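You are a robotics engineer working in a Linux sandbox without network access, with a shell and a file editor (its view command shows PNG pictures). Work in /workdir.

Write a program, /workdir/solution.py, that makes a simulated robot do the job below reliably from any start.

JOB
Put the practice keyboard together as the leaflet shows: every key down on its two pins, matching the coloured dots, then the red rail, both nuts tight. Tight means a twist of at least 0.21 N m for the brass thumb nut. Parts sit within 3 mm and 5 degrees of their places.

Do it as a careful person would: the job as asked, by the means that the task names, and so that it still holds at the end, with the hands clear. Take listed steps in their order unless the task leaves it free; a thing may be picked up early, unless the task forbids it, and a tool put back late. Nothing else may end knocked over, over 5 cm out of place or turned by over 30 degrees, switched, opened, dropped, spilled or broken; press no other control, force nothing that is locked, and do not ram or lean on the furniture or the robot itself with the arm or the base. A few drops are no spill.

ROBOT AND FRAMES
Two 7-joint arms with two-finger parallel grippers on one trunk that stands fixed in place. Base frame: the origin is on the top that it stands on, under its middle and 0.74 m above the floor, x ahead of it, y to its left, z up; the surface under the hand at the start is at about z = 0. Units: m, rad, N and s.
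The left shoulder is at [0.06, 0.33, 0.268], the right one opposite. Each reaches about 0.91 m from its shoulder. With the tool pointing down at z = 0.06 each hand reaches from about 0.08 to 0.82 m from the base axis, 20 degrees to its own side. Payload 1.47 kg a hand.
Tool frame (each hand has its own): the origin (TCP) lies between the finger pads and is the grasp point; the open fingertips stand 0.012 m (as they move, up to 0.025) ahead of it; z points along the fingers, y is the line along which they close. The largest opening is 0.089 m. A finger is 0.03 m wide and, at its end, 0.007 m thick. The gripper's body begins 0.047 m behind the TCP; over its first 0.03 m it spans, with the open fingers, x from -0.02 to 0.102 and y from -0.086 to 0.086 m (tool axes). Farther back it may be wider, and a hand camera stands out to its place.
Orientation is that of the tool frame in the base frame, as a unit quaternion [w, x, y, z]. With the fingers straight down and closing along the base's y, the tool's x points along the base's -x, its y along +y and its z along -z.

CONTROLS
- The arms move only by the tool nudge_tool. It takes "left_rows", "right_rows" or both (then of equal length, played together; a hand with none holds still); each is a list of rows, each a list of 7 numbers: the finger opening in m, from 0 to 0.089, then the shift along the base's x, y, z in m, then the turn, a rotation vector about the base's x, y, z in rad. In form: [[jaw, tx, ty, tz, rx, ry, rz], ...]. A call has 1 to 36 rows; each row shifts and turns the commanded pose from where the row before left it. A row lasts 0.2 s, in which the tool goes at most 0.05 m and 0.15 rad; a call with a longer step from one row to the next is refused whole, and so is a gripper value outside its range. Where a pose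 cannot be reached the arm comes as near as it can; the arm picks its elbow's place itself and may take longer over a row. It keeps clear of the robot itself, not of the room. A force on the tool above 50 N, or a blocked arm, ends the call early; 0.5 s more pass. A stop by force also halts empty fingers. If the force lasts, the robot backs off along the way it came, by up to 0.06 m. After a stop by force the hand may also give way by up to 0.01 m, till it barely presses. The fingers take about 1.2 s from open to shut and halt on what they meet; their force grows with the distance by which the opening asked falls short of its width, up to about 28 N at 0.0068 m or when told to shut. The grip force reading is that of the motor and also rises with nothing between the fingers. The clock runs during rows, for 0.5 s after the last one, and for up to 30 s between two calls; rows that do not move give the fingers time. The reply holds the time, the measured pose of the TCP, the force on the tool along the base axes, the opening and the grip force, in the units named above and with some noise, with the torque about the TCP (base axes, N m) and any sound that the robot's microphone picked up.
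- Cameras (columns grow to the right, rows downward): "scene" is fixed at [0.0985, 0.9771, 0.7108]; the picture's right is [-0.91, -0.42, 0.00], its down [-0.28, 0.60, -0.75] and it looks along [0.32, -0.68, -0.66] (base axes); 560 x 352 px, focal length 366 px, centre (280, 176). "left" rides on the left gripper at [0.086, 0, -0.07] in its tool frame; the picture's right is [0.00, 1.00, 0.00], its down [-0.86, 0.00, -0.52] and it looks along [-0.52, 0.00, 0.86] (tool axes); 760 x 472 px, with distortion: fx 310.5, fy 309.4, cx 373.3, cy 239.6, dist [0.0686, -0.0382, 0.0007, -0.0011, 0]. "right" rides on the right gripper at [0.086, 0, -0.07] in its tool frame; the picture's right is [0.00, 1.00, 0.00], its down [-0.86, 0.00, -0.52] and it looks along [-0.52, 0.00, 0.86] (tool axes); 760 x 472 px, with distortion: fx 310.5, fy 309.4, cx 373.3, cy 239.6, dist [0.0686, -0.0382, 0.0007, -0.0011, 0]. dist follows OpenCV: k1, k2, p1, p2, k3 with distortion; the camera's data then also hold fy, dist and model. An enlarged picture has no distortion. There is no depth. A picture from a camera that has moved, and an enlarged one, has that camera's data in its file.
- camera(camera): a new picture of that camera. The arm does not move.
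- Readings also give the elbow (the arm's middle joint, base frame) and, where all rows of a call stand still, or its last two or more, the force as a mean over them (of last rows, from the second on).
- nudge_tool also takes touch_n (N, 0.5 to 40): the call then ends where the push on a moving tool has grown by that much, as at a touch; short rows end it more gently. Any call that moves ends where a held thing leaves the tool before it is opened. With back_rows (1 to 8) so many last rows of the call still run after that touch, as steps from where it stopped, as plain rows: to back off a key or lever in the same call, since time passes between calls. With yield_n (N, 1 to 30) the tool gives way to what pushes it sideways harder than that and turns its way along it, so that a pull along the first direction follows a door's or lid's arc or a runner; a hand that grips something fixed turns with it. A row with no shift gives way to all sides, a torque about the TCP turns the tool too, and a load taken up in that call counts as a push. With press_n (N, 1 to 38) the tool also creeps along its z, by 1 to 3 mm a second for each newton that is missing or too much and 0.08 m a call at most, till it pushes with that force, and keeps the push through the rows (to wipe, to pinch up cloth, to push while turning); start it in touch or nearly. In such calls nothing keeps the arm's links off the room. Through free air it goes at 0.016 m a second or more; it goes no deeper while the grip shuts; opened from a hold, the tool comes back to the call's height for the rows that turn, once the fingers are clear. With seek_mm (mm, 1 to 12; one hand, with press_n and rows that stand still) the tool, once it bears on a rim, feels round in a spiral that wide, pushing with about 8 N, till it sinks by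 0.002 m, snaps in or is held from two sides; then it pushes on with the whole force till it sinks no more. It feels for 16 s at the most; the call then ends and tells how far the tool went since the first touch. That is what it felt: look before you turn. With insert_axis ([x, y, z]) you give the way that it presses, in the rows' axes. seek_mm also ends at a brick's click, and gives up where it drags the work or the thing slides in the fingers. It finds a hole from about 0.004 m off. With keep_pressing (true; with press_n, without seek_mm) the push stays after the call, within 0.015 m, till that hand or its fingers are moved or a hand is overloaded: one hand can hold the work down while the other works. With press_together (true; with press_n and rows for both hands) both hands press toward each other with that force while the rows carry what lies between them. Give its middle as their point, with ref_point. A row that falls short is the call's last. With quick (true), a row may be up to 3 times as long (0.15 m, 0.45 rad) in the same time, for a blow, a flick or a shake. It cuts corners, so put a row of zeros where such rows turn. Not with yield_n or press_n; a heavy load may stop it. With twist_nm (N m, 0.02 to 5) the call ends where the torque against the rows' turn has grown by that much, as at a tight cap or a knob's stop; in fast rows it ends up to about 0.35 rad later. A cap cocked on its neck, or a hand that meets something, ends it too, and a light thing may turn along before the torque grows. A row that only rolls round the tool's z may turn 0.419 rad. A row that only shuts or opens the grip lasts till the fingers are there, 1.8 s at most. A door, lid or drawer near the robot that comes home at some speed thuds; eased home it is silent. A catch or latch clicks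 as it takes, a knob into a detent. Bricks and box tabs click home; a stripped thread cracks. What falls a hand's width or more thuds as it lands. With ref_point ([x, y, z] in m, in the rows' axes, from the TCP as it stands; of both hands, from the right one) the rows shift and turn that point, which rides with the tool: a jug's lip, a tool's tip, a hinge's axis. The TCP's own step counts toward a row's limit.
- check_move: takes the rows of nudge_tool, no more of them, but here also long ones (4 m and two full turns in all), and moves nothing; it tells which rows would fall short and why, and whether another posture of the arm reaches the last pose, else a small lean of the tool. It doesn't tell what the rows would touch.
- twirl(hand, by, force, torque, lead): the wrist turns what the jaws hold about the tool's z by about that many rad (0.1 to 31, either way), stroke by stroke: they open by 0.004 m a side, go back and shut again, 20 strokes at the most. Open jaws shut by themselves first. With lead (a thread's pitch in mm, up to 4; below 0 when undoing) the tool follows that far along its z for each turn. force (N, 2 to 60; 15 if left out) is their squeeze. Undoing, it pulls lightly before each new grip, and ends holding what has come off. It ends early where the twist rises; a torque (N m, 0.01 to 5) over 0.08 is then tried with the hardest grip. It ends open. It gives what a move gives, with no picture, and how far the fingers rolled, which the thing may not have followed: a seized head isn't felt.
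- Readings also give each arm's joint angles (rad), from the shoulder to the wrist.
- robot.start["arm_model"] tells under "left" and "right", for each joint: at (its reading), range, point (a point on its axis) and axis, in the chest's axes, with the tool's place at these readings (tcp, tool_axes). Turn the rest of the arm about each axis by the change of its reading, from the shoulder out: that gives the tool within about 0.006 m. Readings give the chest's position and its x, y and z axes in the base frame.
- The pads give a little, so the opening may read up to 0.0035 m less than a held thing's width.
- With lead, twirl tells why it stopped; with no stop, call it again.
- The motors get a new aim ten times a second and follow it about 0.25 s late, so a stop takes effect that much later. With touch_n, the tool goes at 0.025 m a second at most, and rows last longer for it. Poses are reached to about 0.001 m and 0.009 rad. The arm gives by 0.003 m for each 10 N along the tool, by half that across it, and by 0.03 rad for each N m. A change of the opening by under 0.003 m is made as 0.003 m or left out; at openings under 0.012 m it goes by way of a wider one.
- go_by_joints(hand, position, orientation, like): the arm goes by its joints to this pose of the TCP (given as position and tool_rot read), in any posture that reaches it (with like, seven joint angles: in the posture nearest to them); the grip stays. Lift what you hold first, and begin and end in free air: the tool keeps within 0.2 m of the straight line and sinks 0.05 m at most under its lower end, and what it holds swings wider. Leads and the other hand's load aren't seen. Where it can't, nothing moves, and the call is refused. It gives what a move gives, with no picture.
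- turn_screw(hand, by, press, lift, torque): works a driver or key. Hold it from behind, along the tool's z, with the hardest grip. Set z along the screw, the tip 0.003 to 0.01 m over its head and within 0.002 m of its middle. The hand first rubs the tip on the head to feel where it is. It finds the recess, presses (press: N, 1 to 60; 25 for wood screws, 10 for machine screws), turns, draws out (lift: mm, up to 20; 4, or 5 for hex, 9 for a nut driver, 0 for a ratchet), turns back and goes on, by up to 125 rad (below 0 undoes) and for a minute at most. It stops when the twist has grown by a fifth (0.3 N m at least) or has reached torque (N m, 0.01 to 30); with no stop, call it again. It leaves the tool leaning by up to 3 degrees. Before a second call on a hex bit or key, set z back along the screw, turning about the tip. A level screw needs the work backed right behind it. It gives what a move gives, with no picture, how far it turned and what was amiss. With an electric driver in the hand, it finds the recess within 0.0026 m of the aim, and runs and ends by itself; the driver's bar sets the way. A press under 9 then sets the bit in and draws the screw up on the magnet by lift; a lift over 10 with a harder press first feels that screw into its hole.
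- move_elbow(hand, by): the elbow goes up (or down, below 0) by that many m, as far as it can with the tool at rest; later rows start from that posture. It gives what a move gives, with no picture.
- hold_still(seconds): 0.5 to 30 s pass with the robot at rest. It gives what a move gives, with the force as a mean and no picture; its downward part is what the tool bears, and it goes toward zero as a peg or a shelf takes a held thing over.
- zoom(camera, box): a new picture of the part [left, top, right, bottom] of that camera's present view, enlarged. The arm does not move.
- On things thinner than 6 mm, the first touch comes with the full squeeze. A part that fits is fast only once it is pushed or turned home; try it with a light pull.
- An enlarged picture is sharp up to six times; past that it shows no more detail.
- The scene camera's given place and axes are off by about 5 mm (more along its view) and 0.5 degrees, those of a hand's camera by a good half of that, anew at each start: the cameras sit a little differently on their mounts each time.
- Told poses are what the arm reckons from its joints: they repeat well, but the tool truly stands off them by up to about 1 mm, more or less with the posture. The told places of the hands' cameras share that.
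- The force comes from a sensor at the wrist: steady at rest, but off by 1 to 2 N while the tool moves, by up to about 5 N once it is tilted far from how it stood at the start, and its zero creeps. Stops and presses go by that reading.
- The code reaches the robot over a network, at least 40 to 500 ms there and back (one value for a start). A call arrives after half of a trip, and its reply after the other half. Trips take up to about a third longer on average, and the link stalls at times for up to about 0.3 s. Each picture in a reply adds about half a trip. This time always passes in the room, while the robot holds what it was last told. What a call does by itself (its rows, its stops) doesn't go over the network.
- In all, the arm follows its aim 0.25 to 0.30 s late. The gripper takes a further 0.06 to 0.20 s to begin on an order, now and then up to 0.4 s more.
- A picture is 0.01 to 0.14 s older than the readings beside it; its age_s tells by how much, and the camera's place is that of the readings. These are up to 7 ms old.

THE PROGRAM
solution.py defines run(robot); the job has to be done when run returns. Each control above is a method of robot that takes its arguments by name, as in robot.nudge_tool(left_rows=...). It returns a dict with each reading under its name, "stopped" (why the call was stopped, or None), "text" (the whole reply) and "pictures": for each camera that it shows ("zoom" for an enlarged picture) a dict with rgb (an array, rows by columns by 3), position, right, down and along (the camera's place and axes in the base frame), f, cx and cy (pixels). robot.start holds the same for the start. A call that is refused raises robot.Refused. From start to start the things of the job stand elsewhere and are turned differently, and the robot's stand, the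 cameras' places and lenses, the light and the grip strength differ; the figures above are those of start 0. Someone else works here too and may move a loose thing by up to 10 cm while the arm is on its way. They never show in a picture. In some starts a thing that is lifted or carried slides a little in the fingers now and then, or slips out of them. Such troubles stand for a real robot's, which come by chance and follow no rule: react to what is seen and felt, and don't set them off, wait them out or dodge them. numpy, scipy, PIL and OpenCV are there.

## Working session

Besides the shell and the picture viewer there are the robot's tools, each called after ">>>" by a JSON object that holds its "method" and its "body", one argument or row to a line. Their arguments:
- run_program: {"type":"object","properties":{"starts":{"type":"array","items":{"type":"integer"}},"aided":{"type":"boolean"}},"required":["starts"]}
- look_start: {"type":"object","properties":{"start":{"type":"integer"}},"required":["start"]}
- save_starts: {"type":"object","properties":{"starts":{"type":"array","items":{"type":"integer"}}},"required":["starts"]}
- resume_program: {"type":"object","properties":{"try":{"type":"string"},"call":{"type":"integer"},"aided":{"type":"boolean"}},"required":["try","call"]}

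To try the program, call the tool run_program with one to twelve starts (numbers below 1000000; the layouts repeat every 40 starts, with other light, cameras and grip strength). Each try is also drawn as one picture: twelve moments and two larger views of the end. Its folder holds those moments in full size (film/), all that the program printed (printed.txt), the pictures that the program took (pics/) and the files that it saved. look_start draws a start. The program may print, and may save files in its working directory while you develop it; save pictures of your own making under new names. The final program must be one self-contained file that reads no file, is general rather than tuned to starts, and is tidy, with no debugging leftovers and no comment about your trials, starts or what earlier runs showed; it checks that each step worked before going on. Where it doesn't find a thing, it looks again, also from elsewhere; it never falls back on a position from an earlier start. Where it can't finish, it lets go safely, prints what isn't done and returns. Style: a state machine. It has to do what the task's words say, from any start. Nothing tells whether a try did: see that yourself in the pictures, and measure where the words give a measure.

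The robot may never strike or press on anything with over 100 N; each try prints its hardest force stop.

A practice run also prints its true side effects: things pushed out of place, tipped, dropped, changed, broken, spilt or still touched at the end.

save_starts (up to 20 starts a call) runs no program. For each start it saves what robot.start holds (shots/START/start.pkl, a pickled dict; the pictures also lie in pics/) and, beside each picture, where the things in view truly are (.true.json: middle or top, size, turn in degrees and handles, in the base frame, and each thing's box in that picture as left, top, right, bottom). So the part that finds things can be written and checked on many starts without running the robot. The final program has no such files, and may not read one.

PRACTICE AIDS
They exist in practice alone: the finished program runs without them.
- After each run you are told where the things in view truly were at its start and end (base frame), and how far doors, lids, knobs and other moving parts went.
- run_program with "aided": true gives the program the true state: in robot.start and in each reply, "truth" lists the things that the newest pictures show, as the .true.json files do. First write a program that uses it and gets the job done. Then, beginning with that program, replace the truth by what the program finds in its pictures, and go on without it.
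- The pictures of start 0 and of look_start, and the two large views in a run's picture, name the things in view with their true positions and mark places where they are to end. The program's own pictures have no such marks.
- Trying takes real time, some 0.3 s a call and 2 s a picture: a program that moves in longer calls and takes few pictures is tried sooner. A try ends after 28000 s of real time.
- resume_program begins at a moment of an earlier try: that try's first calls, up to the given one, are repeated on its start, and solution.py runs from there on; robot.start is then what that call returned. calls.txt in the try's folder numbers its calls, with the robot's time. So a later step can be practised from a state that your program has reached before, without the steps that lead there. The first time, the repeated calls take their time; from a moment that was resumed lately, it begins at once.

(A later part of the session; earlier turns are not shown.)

>>> {"method": "run_program", "body": {
  "starts": [162,170,171,172,173,174,175,176,177,178],
  "aided": true
}}

```text
start 162: the program ran to its end; ended at 1577 s after 766 calls; force stops 0; side effects: none; picture: runs/064_start162/film.png
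truly, at the start (base frame, m): key frame middle [0.488, -0.014, 0.042], turned 87.0 degrees; white c key middle [0.346, -0.305, 0.011], turned -90.0 degrees; white d key middle [0.366, 0.228, 0.011], turned -88.0 degrees; white e key middle [0.37, -0.171, 0.011], turned -89.0 degrees; white f key middle [0.55, -0.397, 0.011], turned 84.0 degrees; white g key middle [0.386, 0.14, 0.011], turned -87.0 degrees; white a key middle [0.372, -0.245, 0.011], turned -90.0 degrees; white b key middle [0.197, 0.443, 0.011], turned -96.0 degrees; white top c key middle [0.39, 0.315, 0.011], turned -90.0 degrees; black key middle [0.416, 0.187, 0.017], turned -90.0 degrees; black key middle [0.283, 0.272, 0.017], turned 91.0 degrees; black key middle [0.355, 0.366, 0.017], turned -99.0 degrees; black key middle [0.415, -0.207, 0.017], turned -90.0 degrees; black key middle [0.415, -0.341, 0.017], turned -90.0 degrees; key stop rail middle [0.116, 0.059, 0.007], turned 73.0 degrees; brass thumb nut middle [0.295, -0.112, 0.008], turned -121.0 degrees
truly, at the end (base frame, m): key frame middle [0.492, -0.018, 0.042], turned 91.0 degrees; white c key middle [0.489, -0.101, 0.042], turned 91.0 degrees; white d key middle [0.488, -0.077, 0.042], turned 92.0 degrees; white e key middle [0.487, -0.054, 0.042], turned 92.0 degrees; white f key middle [0.487, -0.03, 0.042], turned 92.0 degrees; white g key middle [0.486, -0.006, 0.042], turned 91.0 degrees; white a key middle [0.486, 0.017, 0.042], turned 91.0 degrees; white b key middle [0.484, 0.04, 0.042], turned 91.0 degrees; white top c key middle [0.484, 0.064, 0.042], turned 92.0 degrees; black key middle [0.46, -0.022, 0.048], turned 91.0 degrees; black key middle [0.459, 0.032, 0.048], turned 91.0 degrees; black key middle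 [0.46, 0.005, 0.048], turned 91.0 degrees; black key middle [0.463, -0.092, 0.048], turned 91.0 degrees; black key middle [0.462, -0.063, 0.048], turned 91.0 degrees; brass thumb nut middle [0.414, -0.124, 0.079], turned -169.0 degrees; tall valve middle [0.29, -0.565, 0.057], turned -90.0 degrees
fitted 16 {'orie': 1, 'cali': 1, 'surv': 1, 'choo': 26, 'loca': 20, 'gras': 21, 'carr': 21, 'lowe': 21, 'rele': 16, 'insp': 16, 'reco': 2, 'hunt': 3, 'shif': 2, 'spin': 2, 'tigh': 2, 'fini': 1} grip 28.7 real 2149 cpu 142

start 170: the program ran to its end; ended at 1411 s after 676 calls; force stops 0; side effects: none; picture: runs/064_start170/film.png
truly, at the start (base frame, m): key frame middle [0.413, -0.062, 0.042], turned -94.0 degrees; white c key middle [0.323, -0.352, 0.011], turned -84.0 degrees; white d key middle [0.356, 0.185, 0.011], turned -92.0 degrees; white e key middle [0.39, -0.214, 0.011], turned -90.0 degrees; white f key middle [0.511, -0.513, 0.011], turned 80.0 degrees; white g key middle [0.374, 0.096, 0.011], turned -89.0 degrees; white a key middle [0.38, -0.291, 0.011], turned -90.0 degrees; white b key middle [0.372, 0.399, 0.011], turned -88.0 degrees; white top c key middle [0.367, 0.273, 0.011], turned -91.0 degrees; black key middle [0.416, 0.137, 0.017], turned -90.0 degrees; black key middle [0.411, 0.233, 0.017], turned -91.0 degrees; black key middle [0.36, 0.346, 0.017], turned -96.0 degrees; black key middle [0.431, -0.253, 0.017], turned -90.0 degrees; black key middle [0.291, -0.422, 0.017], turned 86.0 degrees; key stop rail middle [0.186, -0.035, 0.007], turned -90.0 degrees; leaflet middle [0.639, 0.295, 0.133], turned -90.0 degrees
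truly, at the end (base frame, m): key frame middle [0.413, -0.062, 0.042], turned -94.0 degrees; white c key middle [0.425, 0.019, 0.042], turned -94.0 degrees; white d key middle [0.423, -0.004, 0.042], turned -94.0 degrees; white e key middle [0.422, -0.027, 0.042], turned -94.0 degrees; white f key middle [0.42, -0.051, 0.042], turned -94.0 degrees; white g key middle [0.419, -0.074, 0.042], turned -94.0 degrees; white a key middle [0.417, -0.097, 0.042], turned -94.0 degrees; white b key middle [0.414, -0.121, 0.042], turned -94.0 degrees; white top c key middle [0.413, -0.144, 0.042], turned -94.0 degrees; black key middle [0.449, 0.009, 0.048], turned -94.0 degrees; black key middle [0.444, -0.061, 0.048], turned -94.0 degrees; black key middle [0.44, -0.114, 0.048], turned -94.0 degrees; black key middle [0.447, -0.02, 0.048], turned -94.0 degrees; black key middle [0.442, -0.088, 0.048], turned -94.0 degrees; key stop rail middle [0.493, -0.068, 0.064], turned -94.0 degrees; brass thumb nut middle [0.501, 0.036, 0.079], turned 6.0 degrees
fitted 16 {'orie': 1, 'cali': 1, 'surv': 1, 'choo': 21, 'loca': 20, 'gras': 19, 'carr': 16, 'lowe': 16, 'rele': 16, 'insp': 16, 'shif': 2, 'spin': 2, 'tigh': 2, 'fini': 1} grip 28.7 real 1805 cpu 83

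start 171: the program ran to its end; ended at 1686 s after 760 calls; force stops 0; side effects: none; picture: runs/064_start171/film.png
truly, at the start (base frame, m): key frame middle [0.454, 0.047, 0.042], turned 87.0 degrees; white c key middle [0.34, -0.248, 0.011], turned -90.0 degrees; white d key middle [0.287, 0.278, 0.011], turned -89.0 degrees; white e key middle [0.403, -0.112, 0.011], turned -94.0 degrees; white f key middle [0.449, -0.406, 0.011], turned 70.0 degrees; white g key middle [0.34, 0.194, 0.011], turned -90.0 degrees; white a key middle [0.352, -0.199, 0.011], turned -92.0 degrees; white b key middle [0.197, 0.431, 0.011], turned -94.0 degrees; white top c key middle [0.34, 0.365, 0.011], turned -90.0 degrees; black key middle [0.358, 0.241, 0.017], turned -91.0 degrees; black key middle [0.279, 0.33, 0.017], turned -91.0 degrees; black key middle [0.36, 0.53, 0.017], turned -65.0 degrees; black key middle [0.365, -0.157, 0.017], turned -90.0 degrees; black key middle [0.259, -0.327, 0.017], turned 89.0 degrees; key stop rail middle [0.142, -0.05, 0.007], turned -99.0 degrees; brass thumb nut middle [0.078, 0.087, 0.008], turned 40.0 degrees
truly, at the end (base frame, m): key frame middle [0.453, 0.048, 0.042], turned 87.0 degrees; white c key middle [0.443, -0.034, 0.042], turned 87.0 degrees; white d key middle [0.444, -0.011, 0.042], turned 87.0 degrees; white e key middle [0.445, 0.013, 0.042], turned 87.0 degrees; white f key middle [0.447, 0.036, 0.042], turned 87.0 degrees; white g key middle [0.449, 0.06, 0.042], turned 87.0 degrees; white a key middle [0.449, 0.083, 0.042], turned 87.0 degrees; white b key middle [0.451, 0.107, 0.042], turned 87.0 degrees; white top c key middle [0.452, 0.13, 0.042], turned 87.0 degrees;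 black key middle [0.42, 0.004, 0.048], turned 87.0 degrees; black key middle [0.423, 0.072, 0.048], turned 87.0 degrees; black key middle [0.422, 0.046, 0.048], turned 87.0 degrees; black key middle [0.418, -0.023, 0.048], turned 86.0 degrees; black key middle [0.425, 0.099, 0.048], turned 87.0 degrees; key stop rail middle [0.373, 0.052, 0.064], turned -93.0 degrees; brass thumb nut middle [0.38, 0.156, 0.079], turned -103.0 degrees
fitted 16 {'orie': 1, 'cali': 1, 'surv': 1, 'choo': 24, 'loca': 21, 'gras': 21, 'carr': 20, 'lowe': 19, 'rele': 16, 'insp': 16, 'reco': 1, 'hunt': 1, 'hand': 1, 'shif': 2, 'spin': 3, 'tigh': 3, 'fini': 1} grip 25.8 real 2157 cpu 90

start 172: the program ran to its end; ended at 1537 s after 720 calls; force stops 0; side effects: none; picture: runs/064_start172/film.png
truly, at the start (base frame, m): key frame middle [0.371, -0.104, 0.042], turned -88.0 degrees; white c key middle [0.368, -0.423, 0.011], turned -93.0 degrees; white d key middle [0.39, 0.13, 0.011], turned -90.0 degrees; white e key middle [0.465, -0.262, 0.011], turned -94.0 degrees; white f key middle [0.194, -0.548, 0.011], turned -95.0 degrees; white g key middle [0.378, 0.05, 0.011], turned -91.0 degrees; white a key middle [0.351, -0.371, 0.011], turned -88.0 degrees; white b key middle [0.379, 0.343, 0.011], turned -101.0 degrees; white top c key middle [0.39, 0.215, 0.011], turned -90.0 degrees; black key middle [0.132, 0.125, 0.017], turned -96.0 degrees; black key middle [0.416, 0.173, 0.017], turned -90.0 degrees; black key middle [0.391, 0.267, 0.017], turned -91.0 degrees; black key middle [0.424, -0.319, 0.017], turned -94.0 degrees; black key middle [0.287, -0.481, 0.017], turned -89.0 degrees; key stop rail middle [0.141, -0.069, 0.007], turned -83.0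 degrees; brass thumb nut middle [0.154, 0.22, 0.008], turned -37.0 degrees
truly, at the end (base frame, m): key frame middle [0.371, -0.104, 0.042], turned -88.0 degrees; white c key middle [0.373, -0.022, 0.042], turned -88.0 degrees; white d key middle [0.374, -0.045, 0.042], turned -88.0 degrees; white e key middle [0.375, -0.069, 0.042], turned -88.0 degrees; white f key middle [0.375, -0.092, 0.042], turned -88.0 degrees; white g key middle [0.378, -0.116, 0.042], turned -88.0 degrees; white a key middle [0.378, -0.139, 0.042], turned -88.0 degrees; white b key middle [0.379, -0.163, 0.042], turned -88.0 degrees; white top c key middle [0.38, -0.187, 0.042], turned -88.0 degrees; black key middle [0.402, -0.1, 0.048], turned -88.0 degrees; black key middle [0.403, -0.126, 0.048], turned -88.0 degrees; black key middle [0.404, -0.153, 0.048], turned -88.0 degrees; black key middle [0.399, -0.03, 0.048], turned -88.0 degrees; black key middle [0.4, -0.059, 0.048], turned -88.0 degrees; key stop rail middle [0.451, -0.101, 0.064], turned 92.0 degrees; brass thumb nut middle [0.447, 0.003, 0.079], turned -164.0 degrees
fitted 16 {'orie': 1, 'cali': 1, 'surv': 1, 'choo': 22, 'loca': 20, 'gras': 20, 'carr': 17, 'lowe': 16, 'rele': 16, 'insp': 16, 'reco': 1, 'hunt': 1, 'shif': 2, 'spin': 2, 'tigh': 2, 'fini': 1} grip 25.9 real 1926 cpu 86

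start 173: the program ran to its end; ended at 1368 s after 689 calls; force stops 0; side effects: none; picture: runs/064_start173/film.png
truly, at the start (base frame, m): key frame middle [0.34, -0.011, 0.042], turned -86.0 degrees; white c key middle [0.344, -0.298, 0.011], turned -88.0 degrees; white d key middle [0.323, 0.232, 0.011], turned -88.0 degrees; white e key middle [0.337, -0.173, 0.011], turned -90.0 degrees; white f key middle [0.34, -0.384, 0.011], turned -90.0 degrees; white g key middle [0.34, 0.144, 0.011], turned -90.0 degrees; white a key middle [0.381, -0.247, 0.011], turned -88.0 degrees; white b key middle [0.307, 0.468, 0.011], turned -115.0 degrees; white top c key middle [0.284, 0.315, 0.011], turned 91.0 degrees; black key middle [0.245, 0.194, 0.017], turned -91.0 degrees; black key middle [0.354, 0.274, 0.017], turned -88.0 degrees; black key middle [0.366, 0.358, 0.017], turned -90.0 degrees; black key middle [0.365, -0.207, 0.017], turned -90.0 degrees; black key middle [0.391, -0.346, 0.017], turned -93.0 degrees; key stop rail middle [0.078, -0.165, 0.007], turned -57.0 degrees; brass thumb nut middle [0.101, -0.034, 0.008], turned 93.0 degrees
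truly, at the end (base frame, m): key frame middle [0.341, -0.011, 0.042], turned -86.0 degrees; white c key middle [0.34, 0.071, 0.042], turned -86.0 degrees; white d key middle [0.342, 0.048, 0.042], turned -86.0 degrees; white e key middle [0.343, 0.024, 0.042], turned -86.0 degrees; white f key middle [0.346, 0.001, 0.042], turned -86.0 degrees; white g key middle [0.347, -0.022, 0.042], turned -86.0 degrees; white a key middle [0.349, -0.046, 0.042], turned -86.0 degrees; white b key middle [0.35, -0.069, 0.042], turned -86.0 degrees; white top c key middle [0.352, -0.092, 0.042], turned -86.0 degrees; black key middle [0.375, -0.059, 0.048], turned -86.0 degrees; black key middle [0.365, 0.064, 0.048], turned -86.0 degrees; black key middle [0.369, 0.036, 0.048], turned -86.0 degrees; black key middle [0.371, -0.005, 0.048], turned -86.0 degrees; black key middle [0.373, -0.032, 0.048], turned -86.0 degrees; key stop rail middle [0.421, -0.006, 0.064], turned -86.0 degrees; brass thumb nut middle [0.428, -0.109, 0.079], turned -119.0 degrees
fitted 16 {'orie': 1, 'cali': 1, 'surv': 1, 'choo': 22, 'loca': 21, 'gras': 20, 'carr': 18, 'lowe': 18, 'rele': 16, 'insp': 16, 'shif': 2, 'spin': 2, 'tigh': 2, 'fini': 1} grip 25.7 real 1720 cpu 94

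start 174: the program ran to its end; ended at 1303 s after 673 calls; force stops 0; side effects: none; picture: runs/064_start174/film.png
truly, at the start (base frame, m): key frame middle [0.38, -0.01, 0.042], turned -85.0 degrees; white c key middle [0.322, -0.296, 0.011], turned -92.0 degrees; white d key middle [0.327, 0.228, 0.011], turned -86.0 degrees; white e key middle [0.344, -0.164, 0.011], turned -90.0 degrees; white f key middle [0.338, -0.444, 0.011], turned 99.0 degrees; white g key middle [0.323, 0.155, 0.011], turned -90.0 degrees; white a key middle [0.338, -0.25, 0.011], turned -90.0 degrees; white b key middle [0.238, 0.425, 0.011], turned -86.0 degrees; white top c key middle [0.34, 0.315, 0.011], turned -90.0 degrees; black key middle [0.366, 0.187, 0.017], turned -90.0 degrees; black key middle [0.366, 0.273, 0.017], turned -90.0 degrees; black key middle [0.354, 0.368, 0.017], turned -84.0 degrees; black key middle [0.369, -0.197, 0.017], turned -90.0 degrees; black key middle [0.334, -0.351, 0.017], turned -92.0 degrees; key stop rail middle [0.172, -0.01, 0.007], turned -95.0 degrees; brass thumb nut middle [0.083, -0.145, 0.008], turned 23.0 degrees
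truly, at the end (base frame, m): key frame middle [0.38, -0.01, 0.042], turned -85.0 degrees; white c key middle [0.378, 0.072, 0.042], turned -85.0 degrees; white d key middle [0.381, 0.049, 0.042], turned -85.0 degrees; white e key middle [0.383, 0.025, 0.042], turned -85.0 degrees; white f key middle [0.385, 0.002, 0.042], turned -85.0 degrees; white g key middle [0.387, -0.021, 0.042], turned -85.0 degrees; white a key middle [0.387, -0.045, 0.042], turned -85.0 degrees; white b key middle [0.391, -0.068, 0.042], turned -85.0 degrees; white top c key middle [0.392, -0.092, 0.042], turned -85.0 degrees; black key middle [0.405, 0.065, 0.048], turned -85.0 degrees; black key middle [0.407, 0.037, 0.048], turned -85.0 degrees; black key middle [0.414, -0.058, 0.048], turned -85.0 degrees; black key middle [0.41, -0.005, 0.048], turned -85.0 degrees; black key middle [0.412, -0.031, 0.048], turned -85.0 degrees; key stop rail middle [0.459, -0.003, 0.064], turned -85.0 degrees; brass thumb nut middle [0.468, -0.107, 0.079], turned -103.0 degrees
fitted 16 {'orie': 1, 'cali': 1, 'surv': 1, 'choo': 21, 'loca': 19, 'gras': 19, 'carr': 17, 'lowe': 16, 'rele': 16, 'insp': 16, 'reco': 2, 'hunt': 1, 'spin': 2, 'tigh': 2, 'shif': 1, 'fini': 1} grip 28.7 real 1675 cpu 96

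start 175: the program ran to its end; ended at 1261 s after 627 calls; force stops 0; side effects: none; picture: runs/064_start175/film.png
truly, at the start (base frame, m): key frame middle [0.448, 0.134, 0.042], turned -91.0 degrees; white c key middle [0.361, -0.145, 0.011], turned -90.0 degrees; white d key middle [0.313, 0.382, 0.011], turned -91.0 degrees; white e key middle [0.387, -0.014, 0.011], turned -88.0 degrees; white f key middle [0.471, -0.258, 0.011], turned -90.0 degrees; white g key middle [0.392, 0.297, 0.011], turned -91.0 degrees; white a key middle [0.357, -0.093, 0.011], turned -91.0 degrees; white b key middle [0.371, 0.554, 0.011], turned -88.0 degrees; white top c key middle [0.381, 0.497, 0.011], turned -84.0 degrees; black key middle [0.422, 0.342, 0.017], turned -90.0 degrees; black key middle [0.4, 0.437, 0.017], turned -84.0 degrees; black key middle [0.366, 0.638, 0.017], turned -100.0 degrees; black key middle [0.416, -0.057, 0.017], turned -90.0 degrees; black key middle [0.483, -0.19, 0.017], turned -86.0 degrees; key stop rail middle [0.255, 0.145, 0.007], turned -88.0 degrees; brass thumb nut middle [0.165, 0.104, 0.008], turned 39.0 degrees
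truly, at the end (base frame, m): key frame middle [0.448, 0.134, 0.042], turned -91.0 degrees; white c key middle [0.455, 0.216, 0.042], turned -91.0 degrees; white d key middle [0.455, 0.193, 0.042], turned -91.0 degrees; white e key middle [0.455, 0.169, 0.042], turned -91.0 degrees; white f key middle [0.454, 0.146, 0.042], turned -91.0 degrees; white g key middle [0.453, 0.122, 0.042], turned -91.0 degrees; white a key middle [0.452, 0.099, 0.042], turned -91.0 degrees; white b key middle [0.451, 0.075, 0.042], turned -91.0 degrees; white top c key middle [0.451, 0.052, 0.042], turned -91.0 degrees; black key middle [0.48, 0.206, 0.048], turned -91.0 degrees; black key middle [0.48, 0.178, 0.048], turned -92.0 degrees; black key middle [0.479, 0.11, 0.048], turned -91.0 degrees; black key middle [0.479, 0.136, 0.048], turned -91.0 degrees; black key middle [0.478, 0.083, 0.048], turned -91.0 degrees; key stop rail middle [0.528, 0.133, 0.064], turned -92.0 degrees; brass thumb nut middle [0.53, 0.236, 0.079], turned 27.0 degrees
fitted 16 {'orie': 1, 'cali': 1, 'surv': 1, 'choo': 17, 'loca': 16, 'gras': 16, 'carr': 16, 'lowe': 16, 'rele': 16, 'insp': 16, 'spin': 2, 'tigh': 2, 'fini': 1} grip 28.8 real 1612 cpu 72

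start 176: the program ran to its end; ended at 1450 s after 677 calls; force stops 0; side effects: none; picture: runs/064_start176/film.png
truly, at the start (base frame, m): key frame middle [0.414, 0.094, 0.042], turned -86.0 degrees; white c key middle [0.472, -0.22, 0.011], turned -94.0 degrees; white d key middle [0.39, 0.33, 0.011], turned -90.0 degrees; white e key middle [0.411, -0.076, 0.011], turned 91.0 degrees; white f key middle [0.433, -0.285, 0.011], turned -92.0 degrees; white g key middle [0.209, 0.427, 0.011], turned -96.0 degrees; white a key middle [0.481, -0.158, 0.011], turned -85.0 degrees; white b key middle [0.369, 0.5, 0.011], turned -90.0 degrees; white top c key middle [0.161, 0.16, 0.011], turned -2.0 degrees; black key middle [0.383, 0.252, 0.017], turned -90.0 degrees; black key middle [0.416, 0.365, 0.017], turned -88.0 degrees; black key middle [0.383, 0.583, 0.017], turned -87.0 degrees; black key middle [0.218, -0.188, 0.017], turned -15.0 degrees; black key middle [0.522, -0.365, 0.017], turned 77.0 degrees; key stop rail middle [0.224, 0.099, 0.007], turned -87.0 degrees; brass thumb nut middle [0.224, 0.282, 0.008], turned -68.0 degrees
truly, at the end (base frame, m): key frame middle [0.414, 0.094, 0.042], turned -86.0 degrees; white c key middle [0.414, 0.177, 0.042], turned -86.0 degrees; white d key middle [0.416, 0.154, 0.042], turned -86.0 degrees; white e key middle [0.416, 0.13, 0.042], turned -86.0 degrees; white f key middle [0.419, 0.107, 0.042], turned -86.0 degrees; white g key middle [0.419, 0.083, 0.042], turned -86.0 degrees; white a key middle [0.422, 0.06, 0.042], turned -86.0 degrees; white b key middle [0.423, 0.036, 0.042], turned -86.0 degrees; white top c key middle [0.425, 0.013, 0.042], turned -86.0 degrees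; black key middle [0.439, 0.169, 0.048], turned -86.0 degrees; black key middle [0.441, 0.141, 0.048], turned -86.0 degrees; black key middle [0.444, 0.1, 0.048], turned -86.0 degrees; black key middle [0.448, 0.046, 0.048], turned -86.0 degrees; black key middle [0.446, 0.073, 0.048], turned -86.0 degrees; key stop rail middle [0.494, 0.1, 0.064], turned -86.0 degrees; brass thumb nut middle [0.5, -0.004, 0.079], turned -36.0 degrees
fitted 16 {'orie': 1, 'cali': 1, 'surv': 1, 'choo': 19, 'loca': 18, 'gras': 18, 'carr': 16, 'lowe': 16, 'rele': 16, 'insp': 16, 'shif': 1, 'spin': 2, 'tigh': 2, 'fini': 1} grip 28.8 real 1792 cpu 68

start 177: the program ran to its end; ended at 1577 s after 761 calls; force stops 0; side effects: none; picture: runs/064_start177/film.png
truly, at the start (base frame, m): key frame middle [0.421, -0.203, 0.042], turned -91.0 degrees; white c key middle [0.39, -0.498, 0.011], turned -90.0 degrees; white d key middle [0.104, 0.047, 0.011], turned 174.0 degrees; white e key middle [0.438, -0.377, 0.011], turned -92.0 degrees; white f key middle [0.449, -0.574, 0.011], turned -76.0 degrees; white g key middle [0.39, -0.056, 0.011], turned -90.0 degrees; white a key middle [0.481, -0.433, 0.011], turned 84.0 degrees; white b key middle [0.288, 0.19, 0.011], turned -88.0 degrees; white top c key middle [0.374, 0.118, 0.011], turned -85.0 degrees; black key middle [0.343, 0.028, 0.017], turned -84.0 degrees; black key middle [0.416, 0.073, 0.017], turned -90.0 degrees; black key middle [0.298, 0.262, 0.017], turned 85.0 degrees; black key middle [0.21, -0.528, 0.017], turned -174.0 degrees; black key middle [0.385, -0.699, 0.017], turned -89.0 degrees; key stop rail middle [0.224, -0.218, 0.007], turned -83.0 degrees; brass thumb nut middle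 [0.16, -0.285, 0.008], turned -37.0 degrees
truly, at the end (base frame, m): key frame middle [0.421, -0.203, 0.042], turned -91.0 degrees; white c key middle [0.428, -0.121, 0.042], turned -91.0 degrees; white d key middle [0.428, -0.144, 0.042], turned -91.0 degrees; white e key middle [0.427, -0.167, 0.042], turned -91.0 degrees; white f key middle [0.426, -0.191, 0.042], turned -91.0 degrees; white g key middle [0.426, -0.215, 0.042], turned -91.0 degrees; white a key middle [0.426, -0.238, 0.042], turned -91.0 degrees; white b key middle [0.425, -0.262, 0.042], turned -91.0 degrees; white top c key middle [0.425, -0.285, 0.042], turned -91.0 degrees; black key middle [0.452, -0.159, 0.048], turned -91.0 degrees; black key middle [0.452, -0.2, 0.048], turned -91.0 degrees; black key middle [0.451, -0.227, 0.048], turned -91.0 degrees; black key middle [0.454, -0.131, 0.048], turned -91.0 degrees; black key middle [0.45, -0.254, 0.048], turned -91.0 degrees; key stop rail middle [0.501, -0.205, 0.064], turned -91.0 degrees; brass thumb nut middle [0.503, -0.101, 0.079], turned 6.0 degrees
fitted 16 {'orie': 1, 'cali': 1, 'surv': 1, 'choo': 21, 'loca': 20, 'gras': 20, 'carr': 17, 'lowe': 17, 'rele': 16, 'insp': 16, 'shif': 4, 'spin': 4, 'tigh': 4, 'fini': 1} grip 27.7 real 2116 cpu 81

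start 178: the program ran to its end; ended at 1822 s after 805 calls; force stops 0; side effects: none; picture: runs/064_start178/film.png
truly, at the start (base frame, m): key frame middle [0.416, -0.133, 0.042], turned -74.0 degrees; white c key middle [0.302, -0.407, 0.011], turned -89.0 degrees; white d key middle [0.374, 0.139, 0.011], turned -91.0 degrees; white e key middle [0.222, -0.568, 0.011], turned -86.0 degrees; white f key middle [0.347, -0.484, 0.011], turned -89.0 degrees; white g key middle [0.39, 0.044, 0.011], turned -90.0 degrees; white a key middle [0.371, -0.355, 0.011], turned -87.0 degrees; white b key middle [0.312, 0.372, 0.011], turned 64.0 degrees; white top c key middle [0.39, 0.215, 0.011], turned -90.0 degrees; black key middle [0.381, 0.086, 0.017], turned -92.0 degrees; black key middle [0.42, 0.175, 0.017], turned 89.0 degrees; black key middle [0.412, 0.266, 0.017], turned -86.0 degrees; black key middle [0.445, -0.311, 0.017], turned -90.0 degrees; black key middle [0.415, -0.441, 0.017], turned -90.0 degrees; key stop rail middle [0.121, 0.105, 0.007], turned 88.0 degrees; tall valve middle [0.43, -0.665, 0.057], turned -90.0 degrees
truly, at the end (base frame, m): key frame middle [0.416, -0.133, 0.042], turned -74.0 degrees; white c key middle [0.399, -0.052, 0.042], turned -74.0 degrees; white d key middle [0.405, -0.075, 0.042], turned -74.0 degrees; white e key middle [0.412, -0.097, 0.042], turned -74.0 degrees; white f key middle [0.417, -0.12, 0.042], turned -74.0 degrees; white g key middle [0.424, -0.143, 0.042], turned -74.0 degrees; white a key middle [0.431, -0.165, 0.042], turned -74.0 degrees; white b key middle [0.437, -0.188, 0.042], turned -74.0 degrees; white top c key middle [0.444, -0.21, 0.042], turned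 -74.0 degrees; black key middle [0.445, -0.121, 0.048], turned -74.0 degrees; black key middle [0.459, -0.173, 0.048], turned -75.0 degrees; black key middle [0.451, -0.147, 0.048], turned -74.0 degrees; black key middle [0.425, -0.054, 0.048], turned -74.0 degrees; black key middle [0.433, -0.082, 0.048], turned -75.0 degrees; key stop rail middle [0.492, -0.112, 0.064], turned 106.0 degrees; brass thumb nut middle [0.464, -0.011, 0.079], turned 30.0 degrees
fitted 16 {'orie': 1, 'cali': 1, 'surv': 1, 'choo': 28, 'loca': 21, 'gras': 23, 'carr': 20, 'lowe': 16, 'rele': 16, 'insp': 19, 'reco': 5, 'hunt': 4, 'hand': 2, 'shif': 2, 'spin': 3, 'tigh': 2, 'fini': 1} grip 28.9 real 2139 cpu 118
```

```bash
cd /workdir; python3 summ.py 064 | cut -c1-200; grep -h "wring" runs/064_start*/log.txt | sed 's/\[(.*//' | cut -c1-200
```

```text
== 064_start162
   254 lower black key 1 right: held [-0.7 0.6 2.0 | 0 11 -11] short 21.7 CARRY
   451 lower thumb nut 1 right: ! 475 row 6 (right hand): the held thing left the tool [] [ 0.4  -0.11  0.12]
   460 hunt thumb nut 1 right: ? truth nut [0.295, -0.112, 0.008] -121.0 0
   467 shift thumb nut 1 right: ! 502 row 3 (right hand): the held thing left the tool [] [ 0.4  -0.12  0.2 ]
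== 064_start170
   37 carry white key C right: ! REFUSED go_by_joints it found no way there; nothing moved
== 064_start171
   120 carry white key F right: ! 158 row 8 (right hand): the held thing left the tool ['heard: thud'] [ 0.32 -0.11  0.17]
   124 hunt white key F right: ? tilted 53 white f key [0.419, -0.122, 0.007] -11.0 90
   298 lower black key 2 left: held [0.2 0.7 1.2 | 0 1 -1] short 10.8 CARRY
   455 tighten thumb nut 1 right: ! 565 row 4 (right hand): the held thing left the tool [] [ 0.37 -0.05  0.11]
   479 grasp thumb nut 2 left: ! 618  ["left (row 3: the arm would meet the robot's body; short by 0.004 m and 0.0 rad)"] [0.09 0.1  0.07]
== 064_start172
   257 carry black key 2 right: ! 296 row 5 (right hand): the held thing left the tool ['heard: thud'] [ 0.4  -0.35  0.17]
== 064_start173
   230 lower white key top C right: held [2.0 -0.5 0.0 | -0 17 1] short 19.8 CARRY
== 064_start174
   180 carry white key B left: ! REFUSED go_by_joints it found no way there; nothing moved
   366 locate thumb nut 1 left: ! 391 row 23 (left hand): the arm was blocked (arm near the other arm) ['left (row 23: the arm would meet the other arm; short by 0.048 m and 0.017 rad)'] [ 0.12 -0.15 
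   383 carry thumb nut 1 left: ! 410 row 7 (left hand): the held thing left the tool [] [ 0.25 -0.04  0.17]
   388 hunt thumb nut 1 left: ? truth nut [0.145, -0.161, 0.008] 112.0 0
== 064_start175
== 064_start176
   211 grasp white key top C left: ! 258  ["left (row 2: the arm would meet the robot's body; short by 0.005 m and 0.0 rad)"] [0.16 0.17 0.08]
== 064_start177
   377 lower red rail right: held [-0.6 0.2 -0.4 | -0 45 0] short 22.5 CARRY
   474 tighten thumb nut 2 right: ! 700 row 4 (right hand): the held thing left the tool [] [ 0.5  -0.32  0.11]
   483 tighten thumb nut 2 right: ! 721 row 4 (right hand): the held thing left the tool [] [ 0.5  -0.31  0.11]
== 064_start178
   280 carry black key 3 right: ! 311 row 4 (right hand): the held thing left the tool [] [0.4  0.09 0.17]
   291 locate black key 3 right: ! 331  ['right (row 32: joint 1 at its end ; short by 0.011 m and 0.0 rad)'] [0.39 0.07 0.17]
   296 grasp black key 3 right: ! 333  ['right (row 1: joint 1 at its end ; short by 0.022 m and 0.0 rad)'] [0.39 0.07 0.18]
   304 carry black key 3 right: ! 343 row 4 (right hand): the held thing left the tool ['heard: thud'] [ 0.42 -0.06  0.17]
   307 inspect black key 3 right: ? tilted 98 black key [0.387, 0.023, 0.006] 67.0 90
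   311 inspect black key 3 right: off [0.37 0.13] -3.7 -0.9 INSPECT
   375 carry black key 4 left: ! 432 row 4 (left hand): the held thing left the tool [] [0.43 0.27 0.17]
   379 hunt black key 4 left: ? tilted 118 black key [0.412, 0.246, 0.006] 126.0 90
   433 carry black key 5 left: ! 504 row 4 (left hand): the held thing left the tool [] [0.4  0.18 0.17]
    wring right True 10/3/0.3:-4 20/7/0.3:-2 26/7/0.4:3 35/8/0.6:-4 35/2/1.3:26 35/3/2.8:23 38/6/3.6:28 
    wring right True 8/3/0.3:-1 17/5/0.4:-1 23/6/0.0:-2 31/7/0.1:-5 34/3/1.2:25 35/3/2.4:28 
    wring left True 8/5/0.3:0 14/4/0.2:-1 21/6/0.3:0 28/7/0.4:0 34/6/0.3:0 34/3/1.4:25 37/3/1.9:29 
    wring right True 8/3/0.6:-1 18/6/0.3:-4 25/6/0.3:-3 33/8/0.2:-4 33/2/1.0:23 36/2/1.5:29 36/4/2.8:28 
    wring right False 9/5/0.2:-3 18/6/0.1:-2 26/9/0.1:-2 34/8/0.6:-3 32/4/0.1:-10 38/5/1.4:-14 37/3/2.0:24 36/5/2.1:14 3/1/1.5:-1 
    wring right True 9/5/0.2:-1 18/6/0.1:-1 25/6/0.2:-2 34/8/0.4:0 35/3/0.9:28 35/3/1.9:30 
    wring left True 8/2/0.4:1 20/7/0.5:-3 26/5/0.8:0 34/6/0.7:2 36/4/1.5:25 37/4/2.0:30 
    wring left True 10/4/0.3:-2 18/7/0.6:-4 24/4/0.4:-4 31/7/0.5:-1 34/5/0.2:-4 37/4/1.2:18 36/2/1.7:25 38/2/1.9:28 
    wring right True 9/5/0.2:1 18/7/0.2:0 24/7/0.1:1 33/8/0.2:0 33/2/1.0:16 38/3/1.7:22 36/4/2.2:30 37/4/2.1:21 40/3/2.2:27 
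    wring right True 7/4/0.2:1 15/6/0.3:-1 22/8/0.3:-3 27/4/0.3:-4 33/7/0.3:-5 36/4/0.5:26 34/2/1.6:27 
    wring right True 9/4/0.2:0 18/7/0.3:0 24/6/0.4:3 34/9/0.2:-2 34/4/0.3:24 37/2/1.3:27 38/4/2.5:28 
    wring left True 8/3/0.6:-4 18/7/0.6:-3 23/4/0.4:-2 31/7/0.7:-1 35/5/1.5:14 35/4/3.0:28 38/7/3.8:27 
    wring right True 8/5/0.1:1 17/6/0.2:1 23/5/0.1:3 31/8/0.1:-4 34/4/1.6:20 36/3/2.4:18 37/5/2.7:22 39/6/3.6:35 38/4/3.3:27 
    wring left True 8/4/0.2:0 16/5/0.2:-2 22/7/0.2:-7 30/7/0.4:-4 34/6/0.1:-4 36/5/1.7:27 37/4/2.3:31 
    wring right True 8/4/0.5:2 15/6/0.5:0 20/5/0.2:-1 27/5/0.6:3 33/7/0.1:0 34/3/0.9:25 37/3/1.9:29 
    wring left True 9/5/0.7:-1 16/5/0.7:-1 22/4/0.5:-1 31/6/0.7:1 36/5/0.5:0 36/4/0.7:27 36/2/0.8:29 
    wring right True 8/4/0.2:0 17/7/0.3:-1 22/4/0.2:-2 30/6/0.3:-4 34/4/0.1:-4 35/2/0.6:27 39/3/0.8:29 
    wring right True 8/5/0.1:-1 15/5/0.1:0 22/7/0.1:-2 29/7/0.1:-6 33/5/0.1:-2 36/2/0.5:16 36/1/1.2:26 38/2/1.3:28 
    wring right False 8/4/0.3:2 18/8/0.3:0 24/6/0.3:0 32/7/0.3:-4 34/5/1.3:23 0/1/5.7:0 
    wring right False 7/2/0.2:1 18/7/0.2:1 24/6/0.2:0 33/8/0.2:4 32/2/0.9:3 2/2/1.0:-2 
    wring right True 9/5/0.2:1 18/8/0.2:2 23/5/0.1:4 32/7/0.2:1 35/4/0.9:20 35/2/1.4:15 39/3/2.3:30 38/4/2.2:35 
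    wring right True 7/5/0.1:-4 14/5/0.0:0 21/7/0.0:-2 27/6/0.1:4 33/6/0.2:1 36/3/0.7:28 36/2/2.1:31 
    wring right True 7/5/0.1:1 16/7/0.1:1 21/6/0.1:4 29/7/0.2:2 35/7/0.1:3 33/2/0.4:27 40/4/1.5:30 
```

```bash
cd /workdir && grep -v "~ check" runs/064_start162/log.txt | awk '/red rail/&&!f{f=1} f' | cut -c1-215 | sed -n 1,135p
```

```text
locate call 422 t 748.9 red rail right elbow z 0.4859 [ 0.4 -0.9 -0.8  2.  -0.6  1.8 -2.2]
    p123 detect rail 
    plan rail right cost 0.56 open 0.0290 w 0.0220 along 0.045 roll 0 q 0 left 0  [130. 102.  30.] [-108.    0.    0.] 
grasp call 425 t 754.4 red rail right elbow z 0.5571 [1.1 0.1 0.2 2.1 0.  1.1 0.5]
    p124 fit rail [-0.3 -0.4 0.0 | -0 0 -1] sh 1.00 e 1.00 n 130 col 0.96
    F [0.2 0.8 0.8] [-0.1   0.03 -0.01] w 0.0221 held [0.0 0.0 0.0 | 0 0 0]  CARRY
carry call 430 t 766.6 red rail right elbow z 0.5369 [ 1.3  0.3  0.1  2.4 -0.1  0.5  0.2]
    p125 search rail [-3.4 -1.0 0.2 | 0 36 -0] sh 0.53 e 0.60 n 77 col 0.52
    p125 search dots [-1.3 -0.1 0.7 | -0 0 -9] sh 0.83 e 0.75 n 119 col 0.93
    p125 fit frame [0.2 -0.1 0.4 | -0 0 -1] sh 0.82 e 0.72 n 119 col 0.93
    F [0.2 0.4 0.4] [-0.03  0.05 -0.03] w 0.0221 held [-3.4 -1.0 0.2 | 0 36 -0]  LOWER
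lower call 433 t 774.6 red rail right elbow z 0.462 [ 0.9  0.7 -0.3  1.2 -0.1  1.5  2.3]
    p126 search rail [0.3 -0.2 0.1 | 0 8 -0] sh 0.73 e 0.60 n 74 col 0.53
    p127 search rail [-0.1 0.1 0.0 | 0 15 -0] sh 0.66 e 0.50 n 74 col 0.61
    F [0.  0.7 0.5] [-0.09  0.03  0.01] w 0.0221 held [-3.3 -1.1 0.4 | 0 58 -0] short 1.6 RELEASE
release call 438 t 791.6 red rail right elbow z 0.5498 [ 0.9  0.2 -0.3  2.3  0.   0.7  2.3]
inspect call 440 t 794.6 red rail right elbow z 0.5571 [ 0.9  0.1 -0.3  2.3 -0.   0.8  2.3]
    p128 search dots [1.0 0.4 -0.1 | -0 -0 0] sh 0.97 e 0.88 n 88 col 0.94
    p128 fit frame [-0.0 -0.0 -0.0 | -0 -0 -0] sh 0.92 e 0.88 n 92 col 0.94
    p128 fit rail [-0.0 0.3 -1.9 | 1 1 -0] sh 0.86 e 0.62 n 124 col 0.25
    off [0.03 0.35] -1.9 -1.8 CHOOSE
choose call 443 t 797.3 red rail right elbow z 0.4362 [ 0.9  0.8 -0.3  1.1 -0.1  1.6  2.3]
    plan nut right cost 0.44 open 0.0394 w 0.0274 along 0.000 roll 0 q 0 left 0  [193.  66.  30.] [-45.   0.   0.] 
locate call 444 t 797.3 thumb nut 1 right elbow z 0.4362 [ 0.9  0.8 -0.3  1.1 -0.1  1.6  2.3]
    p129 detect nut [292.7 -111.3 0.0 | -0 -0 0] 0.82 44 0.98 ; [192.6 66.7 0.0 | -0 -0 -0] 1.00 44 0.72 ; [287.5 -103.5 -0.0 | 0 0 0] 0.50 44 0.39
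    plan nut right cost 0.44 open 0.0394 w 0.0274 along 0.000 roll 0 q 0 left 0  [193.  67.  30.] [-45.  -0.   0.] 
grasp call 447 t 809.7 thumb nut 1 right elbow z 0.5658 [ 1.3 -0.2 -0.2  2.4  0.4  0.8 -1.5]
    p130 fit nut [1.0 0.4 0.0 | 0 0 0] sh 0.86 e 0.85 n 44 col 0.95
    F [-0.1  0.7  0.4] [-0.14  0.03 -0.01] w 0.0269 held [0.0 0.0 0.0 | 0 0 0]  CARRY
carry call 452 t 822.6 thumb nut 1 right elbow z 0.5432 [ 1.3  0.2 -0.   2.4  0.   0.5 -1.1]
    p131 search nut [0.6 0.2 -0.8 | 0 18 -0] sh 0.94 e 1.00 n 32 col 0.97
    p131 search dots [-1.5 0.9 -0.5 | 0 -0 4] sh 0.78 e 0.64 n 112 col 0.66
    p131 fit frame [-0.1 0.1 -0.3 | 0 -0 1] sh 0.74 e 0.65 n 119 col 0.66
    F [-0.3  0.3 -0.3] [-0.06 -0.04 -0.02] w 0.0269 held [0.6 0.2 -0.8 | 0 18 -0]  LOWER
lower call 455 t 826.8 thumb nut 1 right elbow z 0.5521 [ 0.8  0.1 -0.5  2.1  0.6  0.9 -1.7]
    p132 search nut [-1.2 1.2 -2.0 | 0 -0 0] sh 0.94 e 0.87 n 32 col 0.97
      ! 458 nudge_tool stopped in row 9 (right hand): the force on the tool changed by as much as was asked [] [ 0.4  -0.11  0.11]
      ~ stir [-2.4 -0.0 0.0 | -1 2 1] [-1.9  8.4  3.2]
      ~ stir [-2.3 -0.0 -0.1 | -1 2 1] [-1.7  8.4  3.1]
      ~ stir [-2.2 -0.0 0.0 | -3 4 1] [-1.7  8.2  3.1]
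      ~ stir [-2.1 -0.0 -0.2 | -5 1 1] [-0.3  8.9  0.9]
      ~ stir [-1.9 -0.0 -0.2 | -4 2 1] [-0.1  7.1  1.3]
    p133 search nut [-0.0 0.1 -0.8 | 0 7 -0] sh 0.94 e 0.87 n 32 col 0.97
    F [-0.2  0.6 -0.3] [-0.08 -0.02 -0.02] w 0.0262 held [-0.7 1.5 -3.6 | 0 25 -0] short 4.3 CARRY
carry call 465 t 850.4 thumb nut 1 right elbow z 0.564 [ 0.9 -0.1 -0.4  2.4 -0.1  0.8 -1. ]
    p134 search nut [-1.3 0.4 -1.5 | 0 18 -0] sh 0.91 e 0.93 n 32 col 0.97
    p134 search dots [1.8 2.7 -0.1 | -0 -0 -3] sh 0.99 e 0.94 n 67 col 0.47
    p134 fit frame [0.0 0.2 -0.0 | -0 0 1] sh 0.90 e 0.94 n 73 col 0.47
    F [-0.3  0.1 -0.2] [-0.03 -0.04 -0.03] w 0.0262 held [-2.0 1.9 -5.1 | 0 43 -0]  LOWER
lower call 468 t 852.7 thumb nut 1 right elbow z 0.553 [ 0.8  0.1 -0.6  2.1  0.6  0.9 -1.7]
    p135 search nut [0.6 -0.5 -0.3 | 0 2 0] sh 0.94 e 0.87 n 33 col 0.97
      ! 471 nudge_tool stopped in row 5 (right hand): the force on the tool changed by as much as was asked [] [ 0.4  -0.12  0.12]
      ~ stir [-1.0 -0.4 -5.5 | 4 -3 2] [0.2 2.6 4.4]
      ~ stir [-0.8 -0.4 0.2 | 7 -3 -3] [-1.1  2.1  3.8]
      ~ stir [-0.9 -0.6 0.4 | 7 -3 -3] [-1.   1.6  3.2]
      ! 475 nudge_tool stopped in row 6 (right hand): the held thing left the tool [] [ 0.4  -0.11  0.12]
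      ~ stir [-2.2 -1.2 2.9 | 3 -5 -4] [0.1 0.6 0.5]
      ~ stir [-2.7 0.3 -0.4 | 7 -3 -6] [ 1.5 -0.5  3.3]
    F [ 1.5 -0.5  3.3] [-0.08 -0.02 -0.03] w 0.0 held [-1.4 1.3 -5.4 | 0 44 -0] short 4.3 RECOVER
recover call 477 t 872.3 thumb nut 1 right elbow z 0.563 [ 0.9 -0.1 -0.4  2.5 -0.1  0.7 -0.9]
choose call 480 t 876.2 thumb nut 1 right elbow z 0.565 [ 0.9 -0.2 -0.3  2.4 -0.1  0.9 -0.9]
hunt call 480 t 876.2 thumb nut 1 right elbow z 0.565 [ 0.9 -0.2 -0.3  2.4 -0.1  0.9 -0.9]
    p140 anyhow nut [ 401. -116.   83.] az -174 tilt 11 0.65 150
    p144 anyhow nut [ 401. -115.   84.] az -46 tilt 6 0.64 293
      ? truth nut [0.295, -0.112, 0.008] -121.0 0
    missing {} astray ['nut']
choose call 496 t 903.7 thumb nut 1 right elbow z 0.5651 [ 0.9 -0.2 -0.3  2.4  0.1  1.  -2.2]
    plan nut right cost 1.40 open 0.0454 w 0.0274 along 0.000 roll 0 q 0 left 2  [ 401. -116.  108.] [-23.   0.   0.] SHIFT
grasp call 497 t 915.8 thumb nut 1 right elbow z 0.5653 [ 0.9 -0.2 -0.3  2.4  0.1  1.  -2.2]
    F [-1.2 -1.5  1.4] [-0.16  0.06  0.  ] w 0.0269 held [0.0 -0.0 -0.0 | 0 0 0]  SHIFT
shift call 501 t 930.1 thumb nut 1 right elbow z 0.562 [ 0.9 -0.  -0.3  2.5 -0.   0.7 -2.2]
      ! 502 nudge_tool stopped in row 3 (right hand): the held thing left the tool [] [ 0.4  -0.12  0.2 ]
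recover call 502 t 931.0 thumb nut 1 right elbow z 0.5651 [ 0.9 -0.2 -0.3  2.3 -0.1  1.  -2.1]
choose call 505 t 934.6 thumb nut 1 right elbow z 0.5652 [ 0.9 -0.2 -0.3  2.3 -0.1  1.1 -2.1]
hunt call 505 t 934.6 thumb nut 1 right elbow z 0.5652 [ 0.9 -0.2 -0.3  2.3 -0.1  1.1 -2.1]
    p148 anyhow nut [ 397. -126.   87.] az 63 tilt 92 0.74 136
    p152 anyhow nut [ 398. -124.   90.] az 61 tilt 142 0.67 282
      ? truth nut [0.295, -0.112, 0.008] -121.0 0
    missing {} astray ['nut']
choose call 521 t 961.2 thumb nut 1 right elbow z 0.566 [ 0.7 -0.2 -0.2  2.4  0.   1.  -2.6]
    plan nut right cost 4.11 open 0.0454 w 0.0274 along 0.000 roll 0 q 0 left 68  [ 404. -113.  106.] [-119.  -30.    0.] SHIFT
grasp call 523 t 972.6 thumb nut 1 right elbow z 0.565 [ 0.8 -0.2 -0.2  2.4  0.   1.  -2.6]
    F [ 2.6 -0.4  0. ] [-0.04  0.13 -0.06] w 0.0275 held [-0.0 -0.0 0.0 | 0 0 0]  SHIFT
shift call 527 t 985.5 thumb nut 1 right elbow z 0.529 [ 0.7  0.3  0.   2.  -0.2  1.3 -0.3]
      ! 531 nudge_tool stopped in row 27 (right hand): the force on the tool changed by as much as was asked [] [ 0.48 -0.19  0.03]
    F [ 1.6 -0.7 -1.4] [ 0.1   0.34 -0.07] w 0.0326 held   CHOOSE
choose call 533 t 1000.1 thumb nut 1 right elbow z 0.418 [ 0.3  0.9 -0.1  1.3  0.2  1.7 -3. ]
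hunt call 534 t 1001.5 thumb nut 1 right elbow z 0.4491 [ 0.2  0.7 -0.1  1.2  0.2  2.  -2.9]
    p156 anyhow nut [ 454. -189.   12.] az 79 tilt 151 0.89 201
      ? truth nut [0.295, -0.112, 0.008] -121.0 0
    missing {} astray []
choose call 542 t 1012.4 thumb nut 1 right elbow z 0.5651 [ 0.2 -0.1  0.1  2.1 -0.2  1.2  1.8]
    plan nut right cost 0.44 open 0.0394 w 0.0274 along 0.000 roll 0 q 0 left 0  [ 295. -110.   30.] [-45.  -0.  -0.] 
locate call 542 t 1012.4 thumb nut 1 right elbow z 0.5651 [ 0.2 -0.1  0.1  2.1 -0.2  1.2  1.8]
    p157 detect nut [294.8 -110.5 0.0 | -0 -0 -0] 0.98 44 0.84 ; [452.9 -187.6 0.0 | 0 -0 0] 0.91 44 0.89
    plan nut right cost 0.44 open 0.0394 w 0.0274 along 0.000 roll 0 q 0 left 0  [ 295. -111.   30.] [-45.  -0.   0.] 
grasp call 544 t 1033.0 thumb nut 1 right elbow z 0.5431 [ 1.2 -0.5 -0.6  2.7  0.   0.9 -1.6]
    p158 fit nut [0.5 -0.0 0.0 | 0 0 0] sh 0.75 e 0.70 n 44 col 0.95
    F [0.3 0.7 0.7] [-0.1   0.09 -0.01] w 0.0262 held [0.0 0.0 0.0 | 0 0 0]  CARRY
carry call 549 t 1046.5 thumb nut 1 right elbow z 0.563 [ 1.2 -0.  -0.5  2.8 -0.   0.4 -1.6]
    p159 search nut [0.7 0.1 -0.6 | 0 23 -0] sh 0.97 e 1.00 n 32 col 0.97
    p159 search dots [-6.0 0.8 -0.2 | 0 -0 71] sh 0.77 e 0.53 n 120 col 0.94
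    p159 fit frame [-0.0 0.3 -0.0 | -0 -0 2] sh 0.73 e 0.53 n 126 col 0.94
    F [-0.2  0.1 -0.1] [-0.04 -0.01 -0.01] w 0.0262 held [0.7 0.1 -0.6 | 0 23 -0]  LOWER
lower call 552 t 1050.3 thumb nut 1 right elbow z 0.548 [ 1.1  0.2 -0.8  2.1  0.7  0.9 -1.7]
    p160 search nut [0.3 -0.4 -0.2 | 0 -12 0] sh 0.97 e 0.93 n 32 col 0.97
      ! 555 nudge_tool stopped in row 8 (right hand): the force on the tool changed by as much as was asked [] [ 0.41 -0.12  0.11]
      ~ stir [-0.1 -0.0 -0.1 | -5 -2 -4] [0.9 1.1 1. ]
      ~ stir [-0.1 -0.0 0.0 | -5 -2 -4] [1.3 0.6 0.9]
      ~ stir [-0.1 -0.0 -0.1 | -7 -1 -4] [0.7 0.5 0.7]
      ~ stir [-0.1 0.1 -0.1 | -7 -1 -4] [0.2 0.5 0.6]
      ~ stir [-0.1 -0.0 -0.2 | -7 -1 -5] [0.3 0.9 0.5]
    p161 search nut [0.4 -0.2 -0.2 | 0 3 -0] sh 0.97 e 0.93 n 32 col 0.97
    F [0.3 0.9 0.5] [-0.08  0.22 -0.01] w 0.0262 held [1.5 -0.4 -1.0 | 0 15 -0] short 2.8 SPIN
spin call 561 t 1072.4 thumb nut 1 right elbow z 0.5611 [ 1.2 -0.  -0.7  2.4 -0.   0.7 -1.1]
      ~ miss right [3.0 -0.1 0.1 | -5 -12 -5] [-0.7 -7.1  1.9]
      ~ miss right [3.0 -0.1 -0.0 | -5 -12 -2] [0.4 0.7 0.4]
      ! 633 nudge_tool stopped in row 19 (right hand): the torque grew by the amount asked [] [ 0.41 -0.12  0.1 ]
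      ! 637 nudge_tool stopped in row 3 (right hand): the torque grew by the amount asked [] [ 0.41 -0.12  0.1 ]
    F [0.5 0.9 0.5] [-0.13  0.09 -0.02] w 0.0326 held   TIGHTEN
    pushes 7 3 5 2 3 1 1 4 3 1 3 1 3 1 2 3 1 1 0
tighten call 638 t 1281.8 thumb nut 1 right elbow z 0.5609 [ 0.3  0.   0.2  2.4 -0.   0.7 -2.9]
      ! 641 nudge_tool stopped in row 7 (right hand): the force on the tool changed by as much as was asked [] [ 0.41 -0.12  0.11]
    wring right True 10/3/0.3:-4 20/7/0.3:-2 26/7/0.4:3 35/8/0.6:-4 35/2/1.3:26 35/3/2.8:23 38/6/3.6:28 [(-165.0, [0.414, -0.124, 0.079])] [(-169.0, [0.414, -0.124, 0.079])]
release call 649 t 1299.2 thumb nut 1 right elbow z 0.563 [ 0.3 -0.   0.2  2.4  0.   0.8 -2.6]
inspect call 651 t 1301.9 thumb nut 1 right elbow z 0.5649 [ 0.3 -0.1  0.2  2.4  0.   0.9 -2.6]
    p162 search dots [0.2 0.1 0.3 | -0 0 -1] sh 0.86 e 0.96 n 104 col 0.94
    p162 fit frame [0.0 0.0 0.1 | -0 0 -0] sh 0.81 e 0.96 n 108 col 0.94
    p162 fit nut [-0.5 0.1 0.3 | -0 4 0] sh 0.98 e 1.00 n 44 col 0.83
    off [0.48 0.12] 0.2 0.3 CHOOSE
choose call 653 t 1305.0 thumb nut 1 right elbow z 0.544 [ 0.2  0.2  0.1  2.   0.5  0.9 -1.7]
    plan nut right cost 0.56 open 0.0394 w 0.0274 along 0.000 roll 0 q 0 left 0  [ 453. -188.   30.] [-101.    0.    0.] 
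locate call 653 t 1305.0 thumb nut 2 right elbow z 0.544 [ 0.2  0.2  0.1  2.   0.5  0.9 -1.7]
    p163 detect nut [454.7 -186.6 0.0 | -0 -0 -0] 0.91 44 0.86
    plan nut right cost 0.58 open 0.0394 w 0.0274 along 0.000 roll 0 q 0 left 0  [ 455. -187.   30.] [-90.  -0.   0.] 
```

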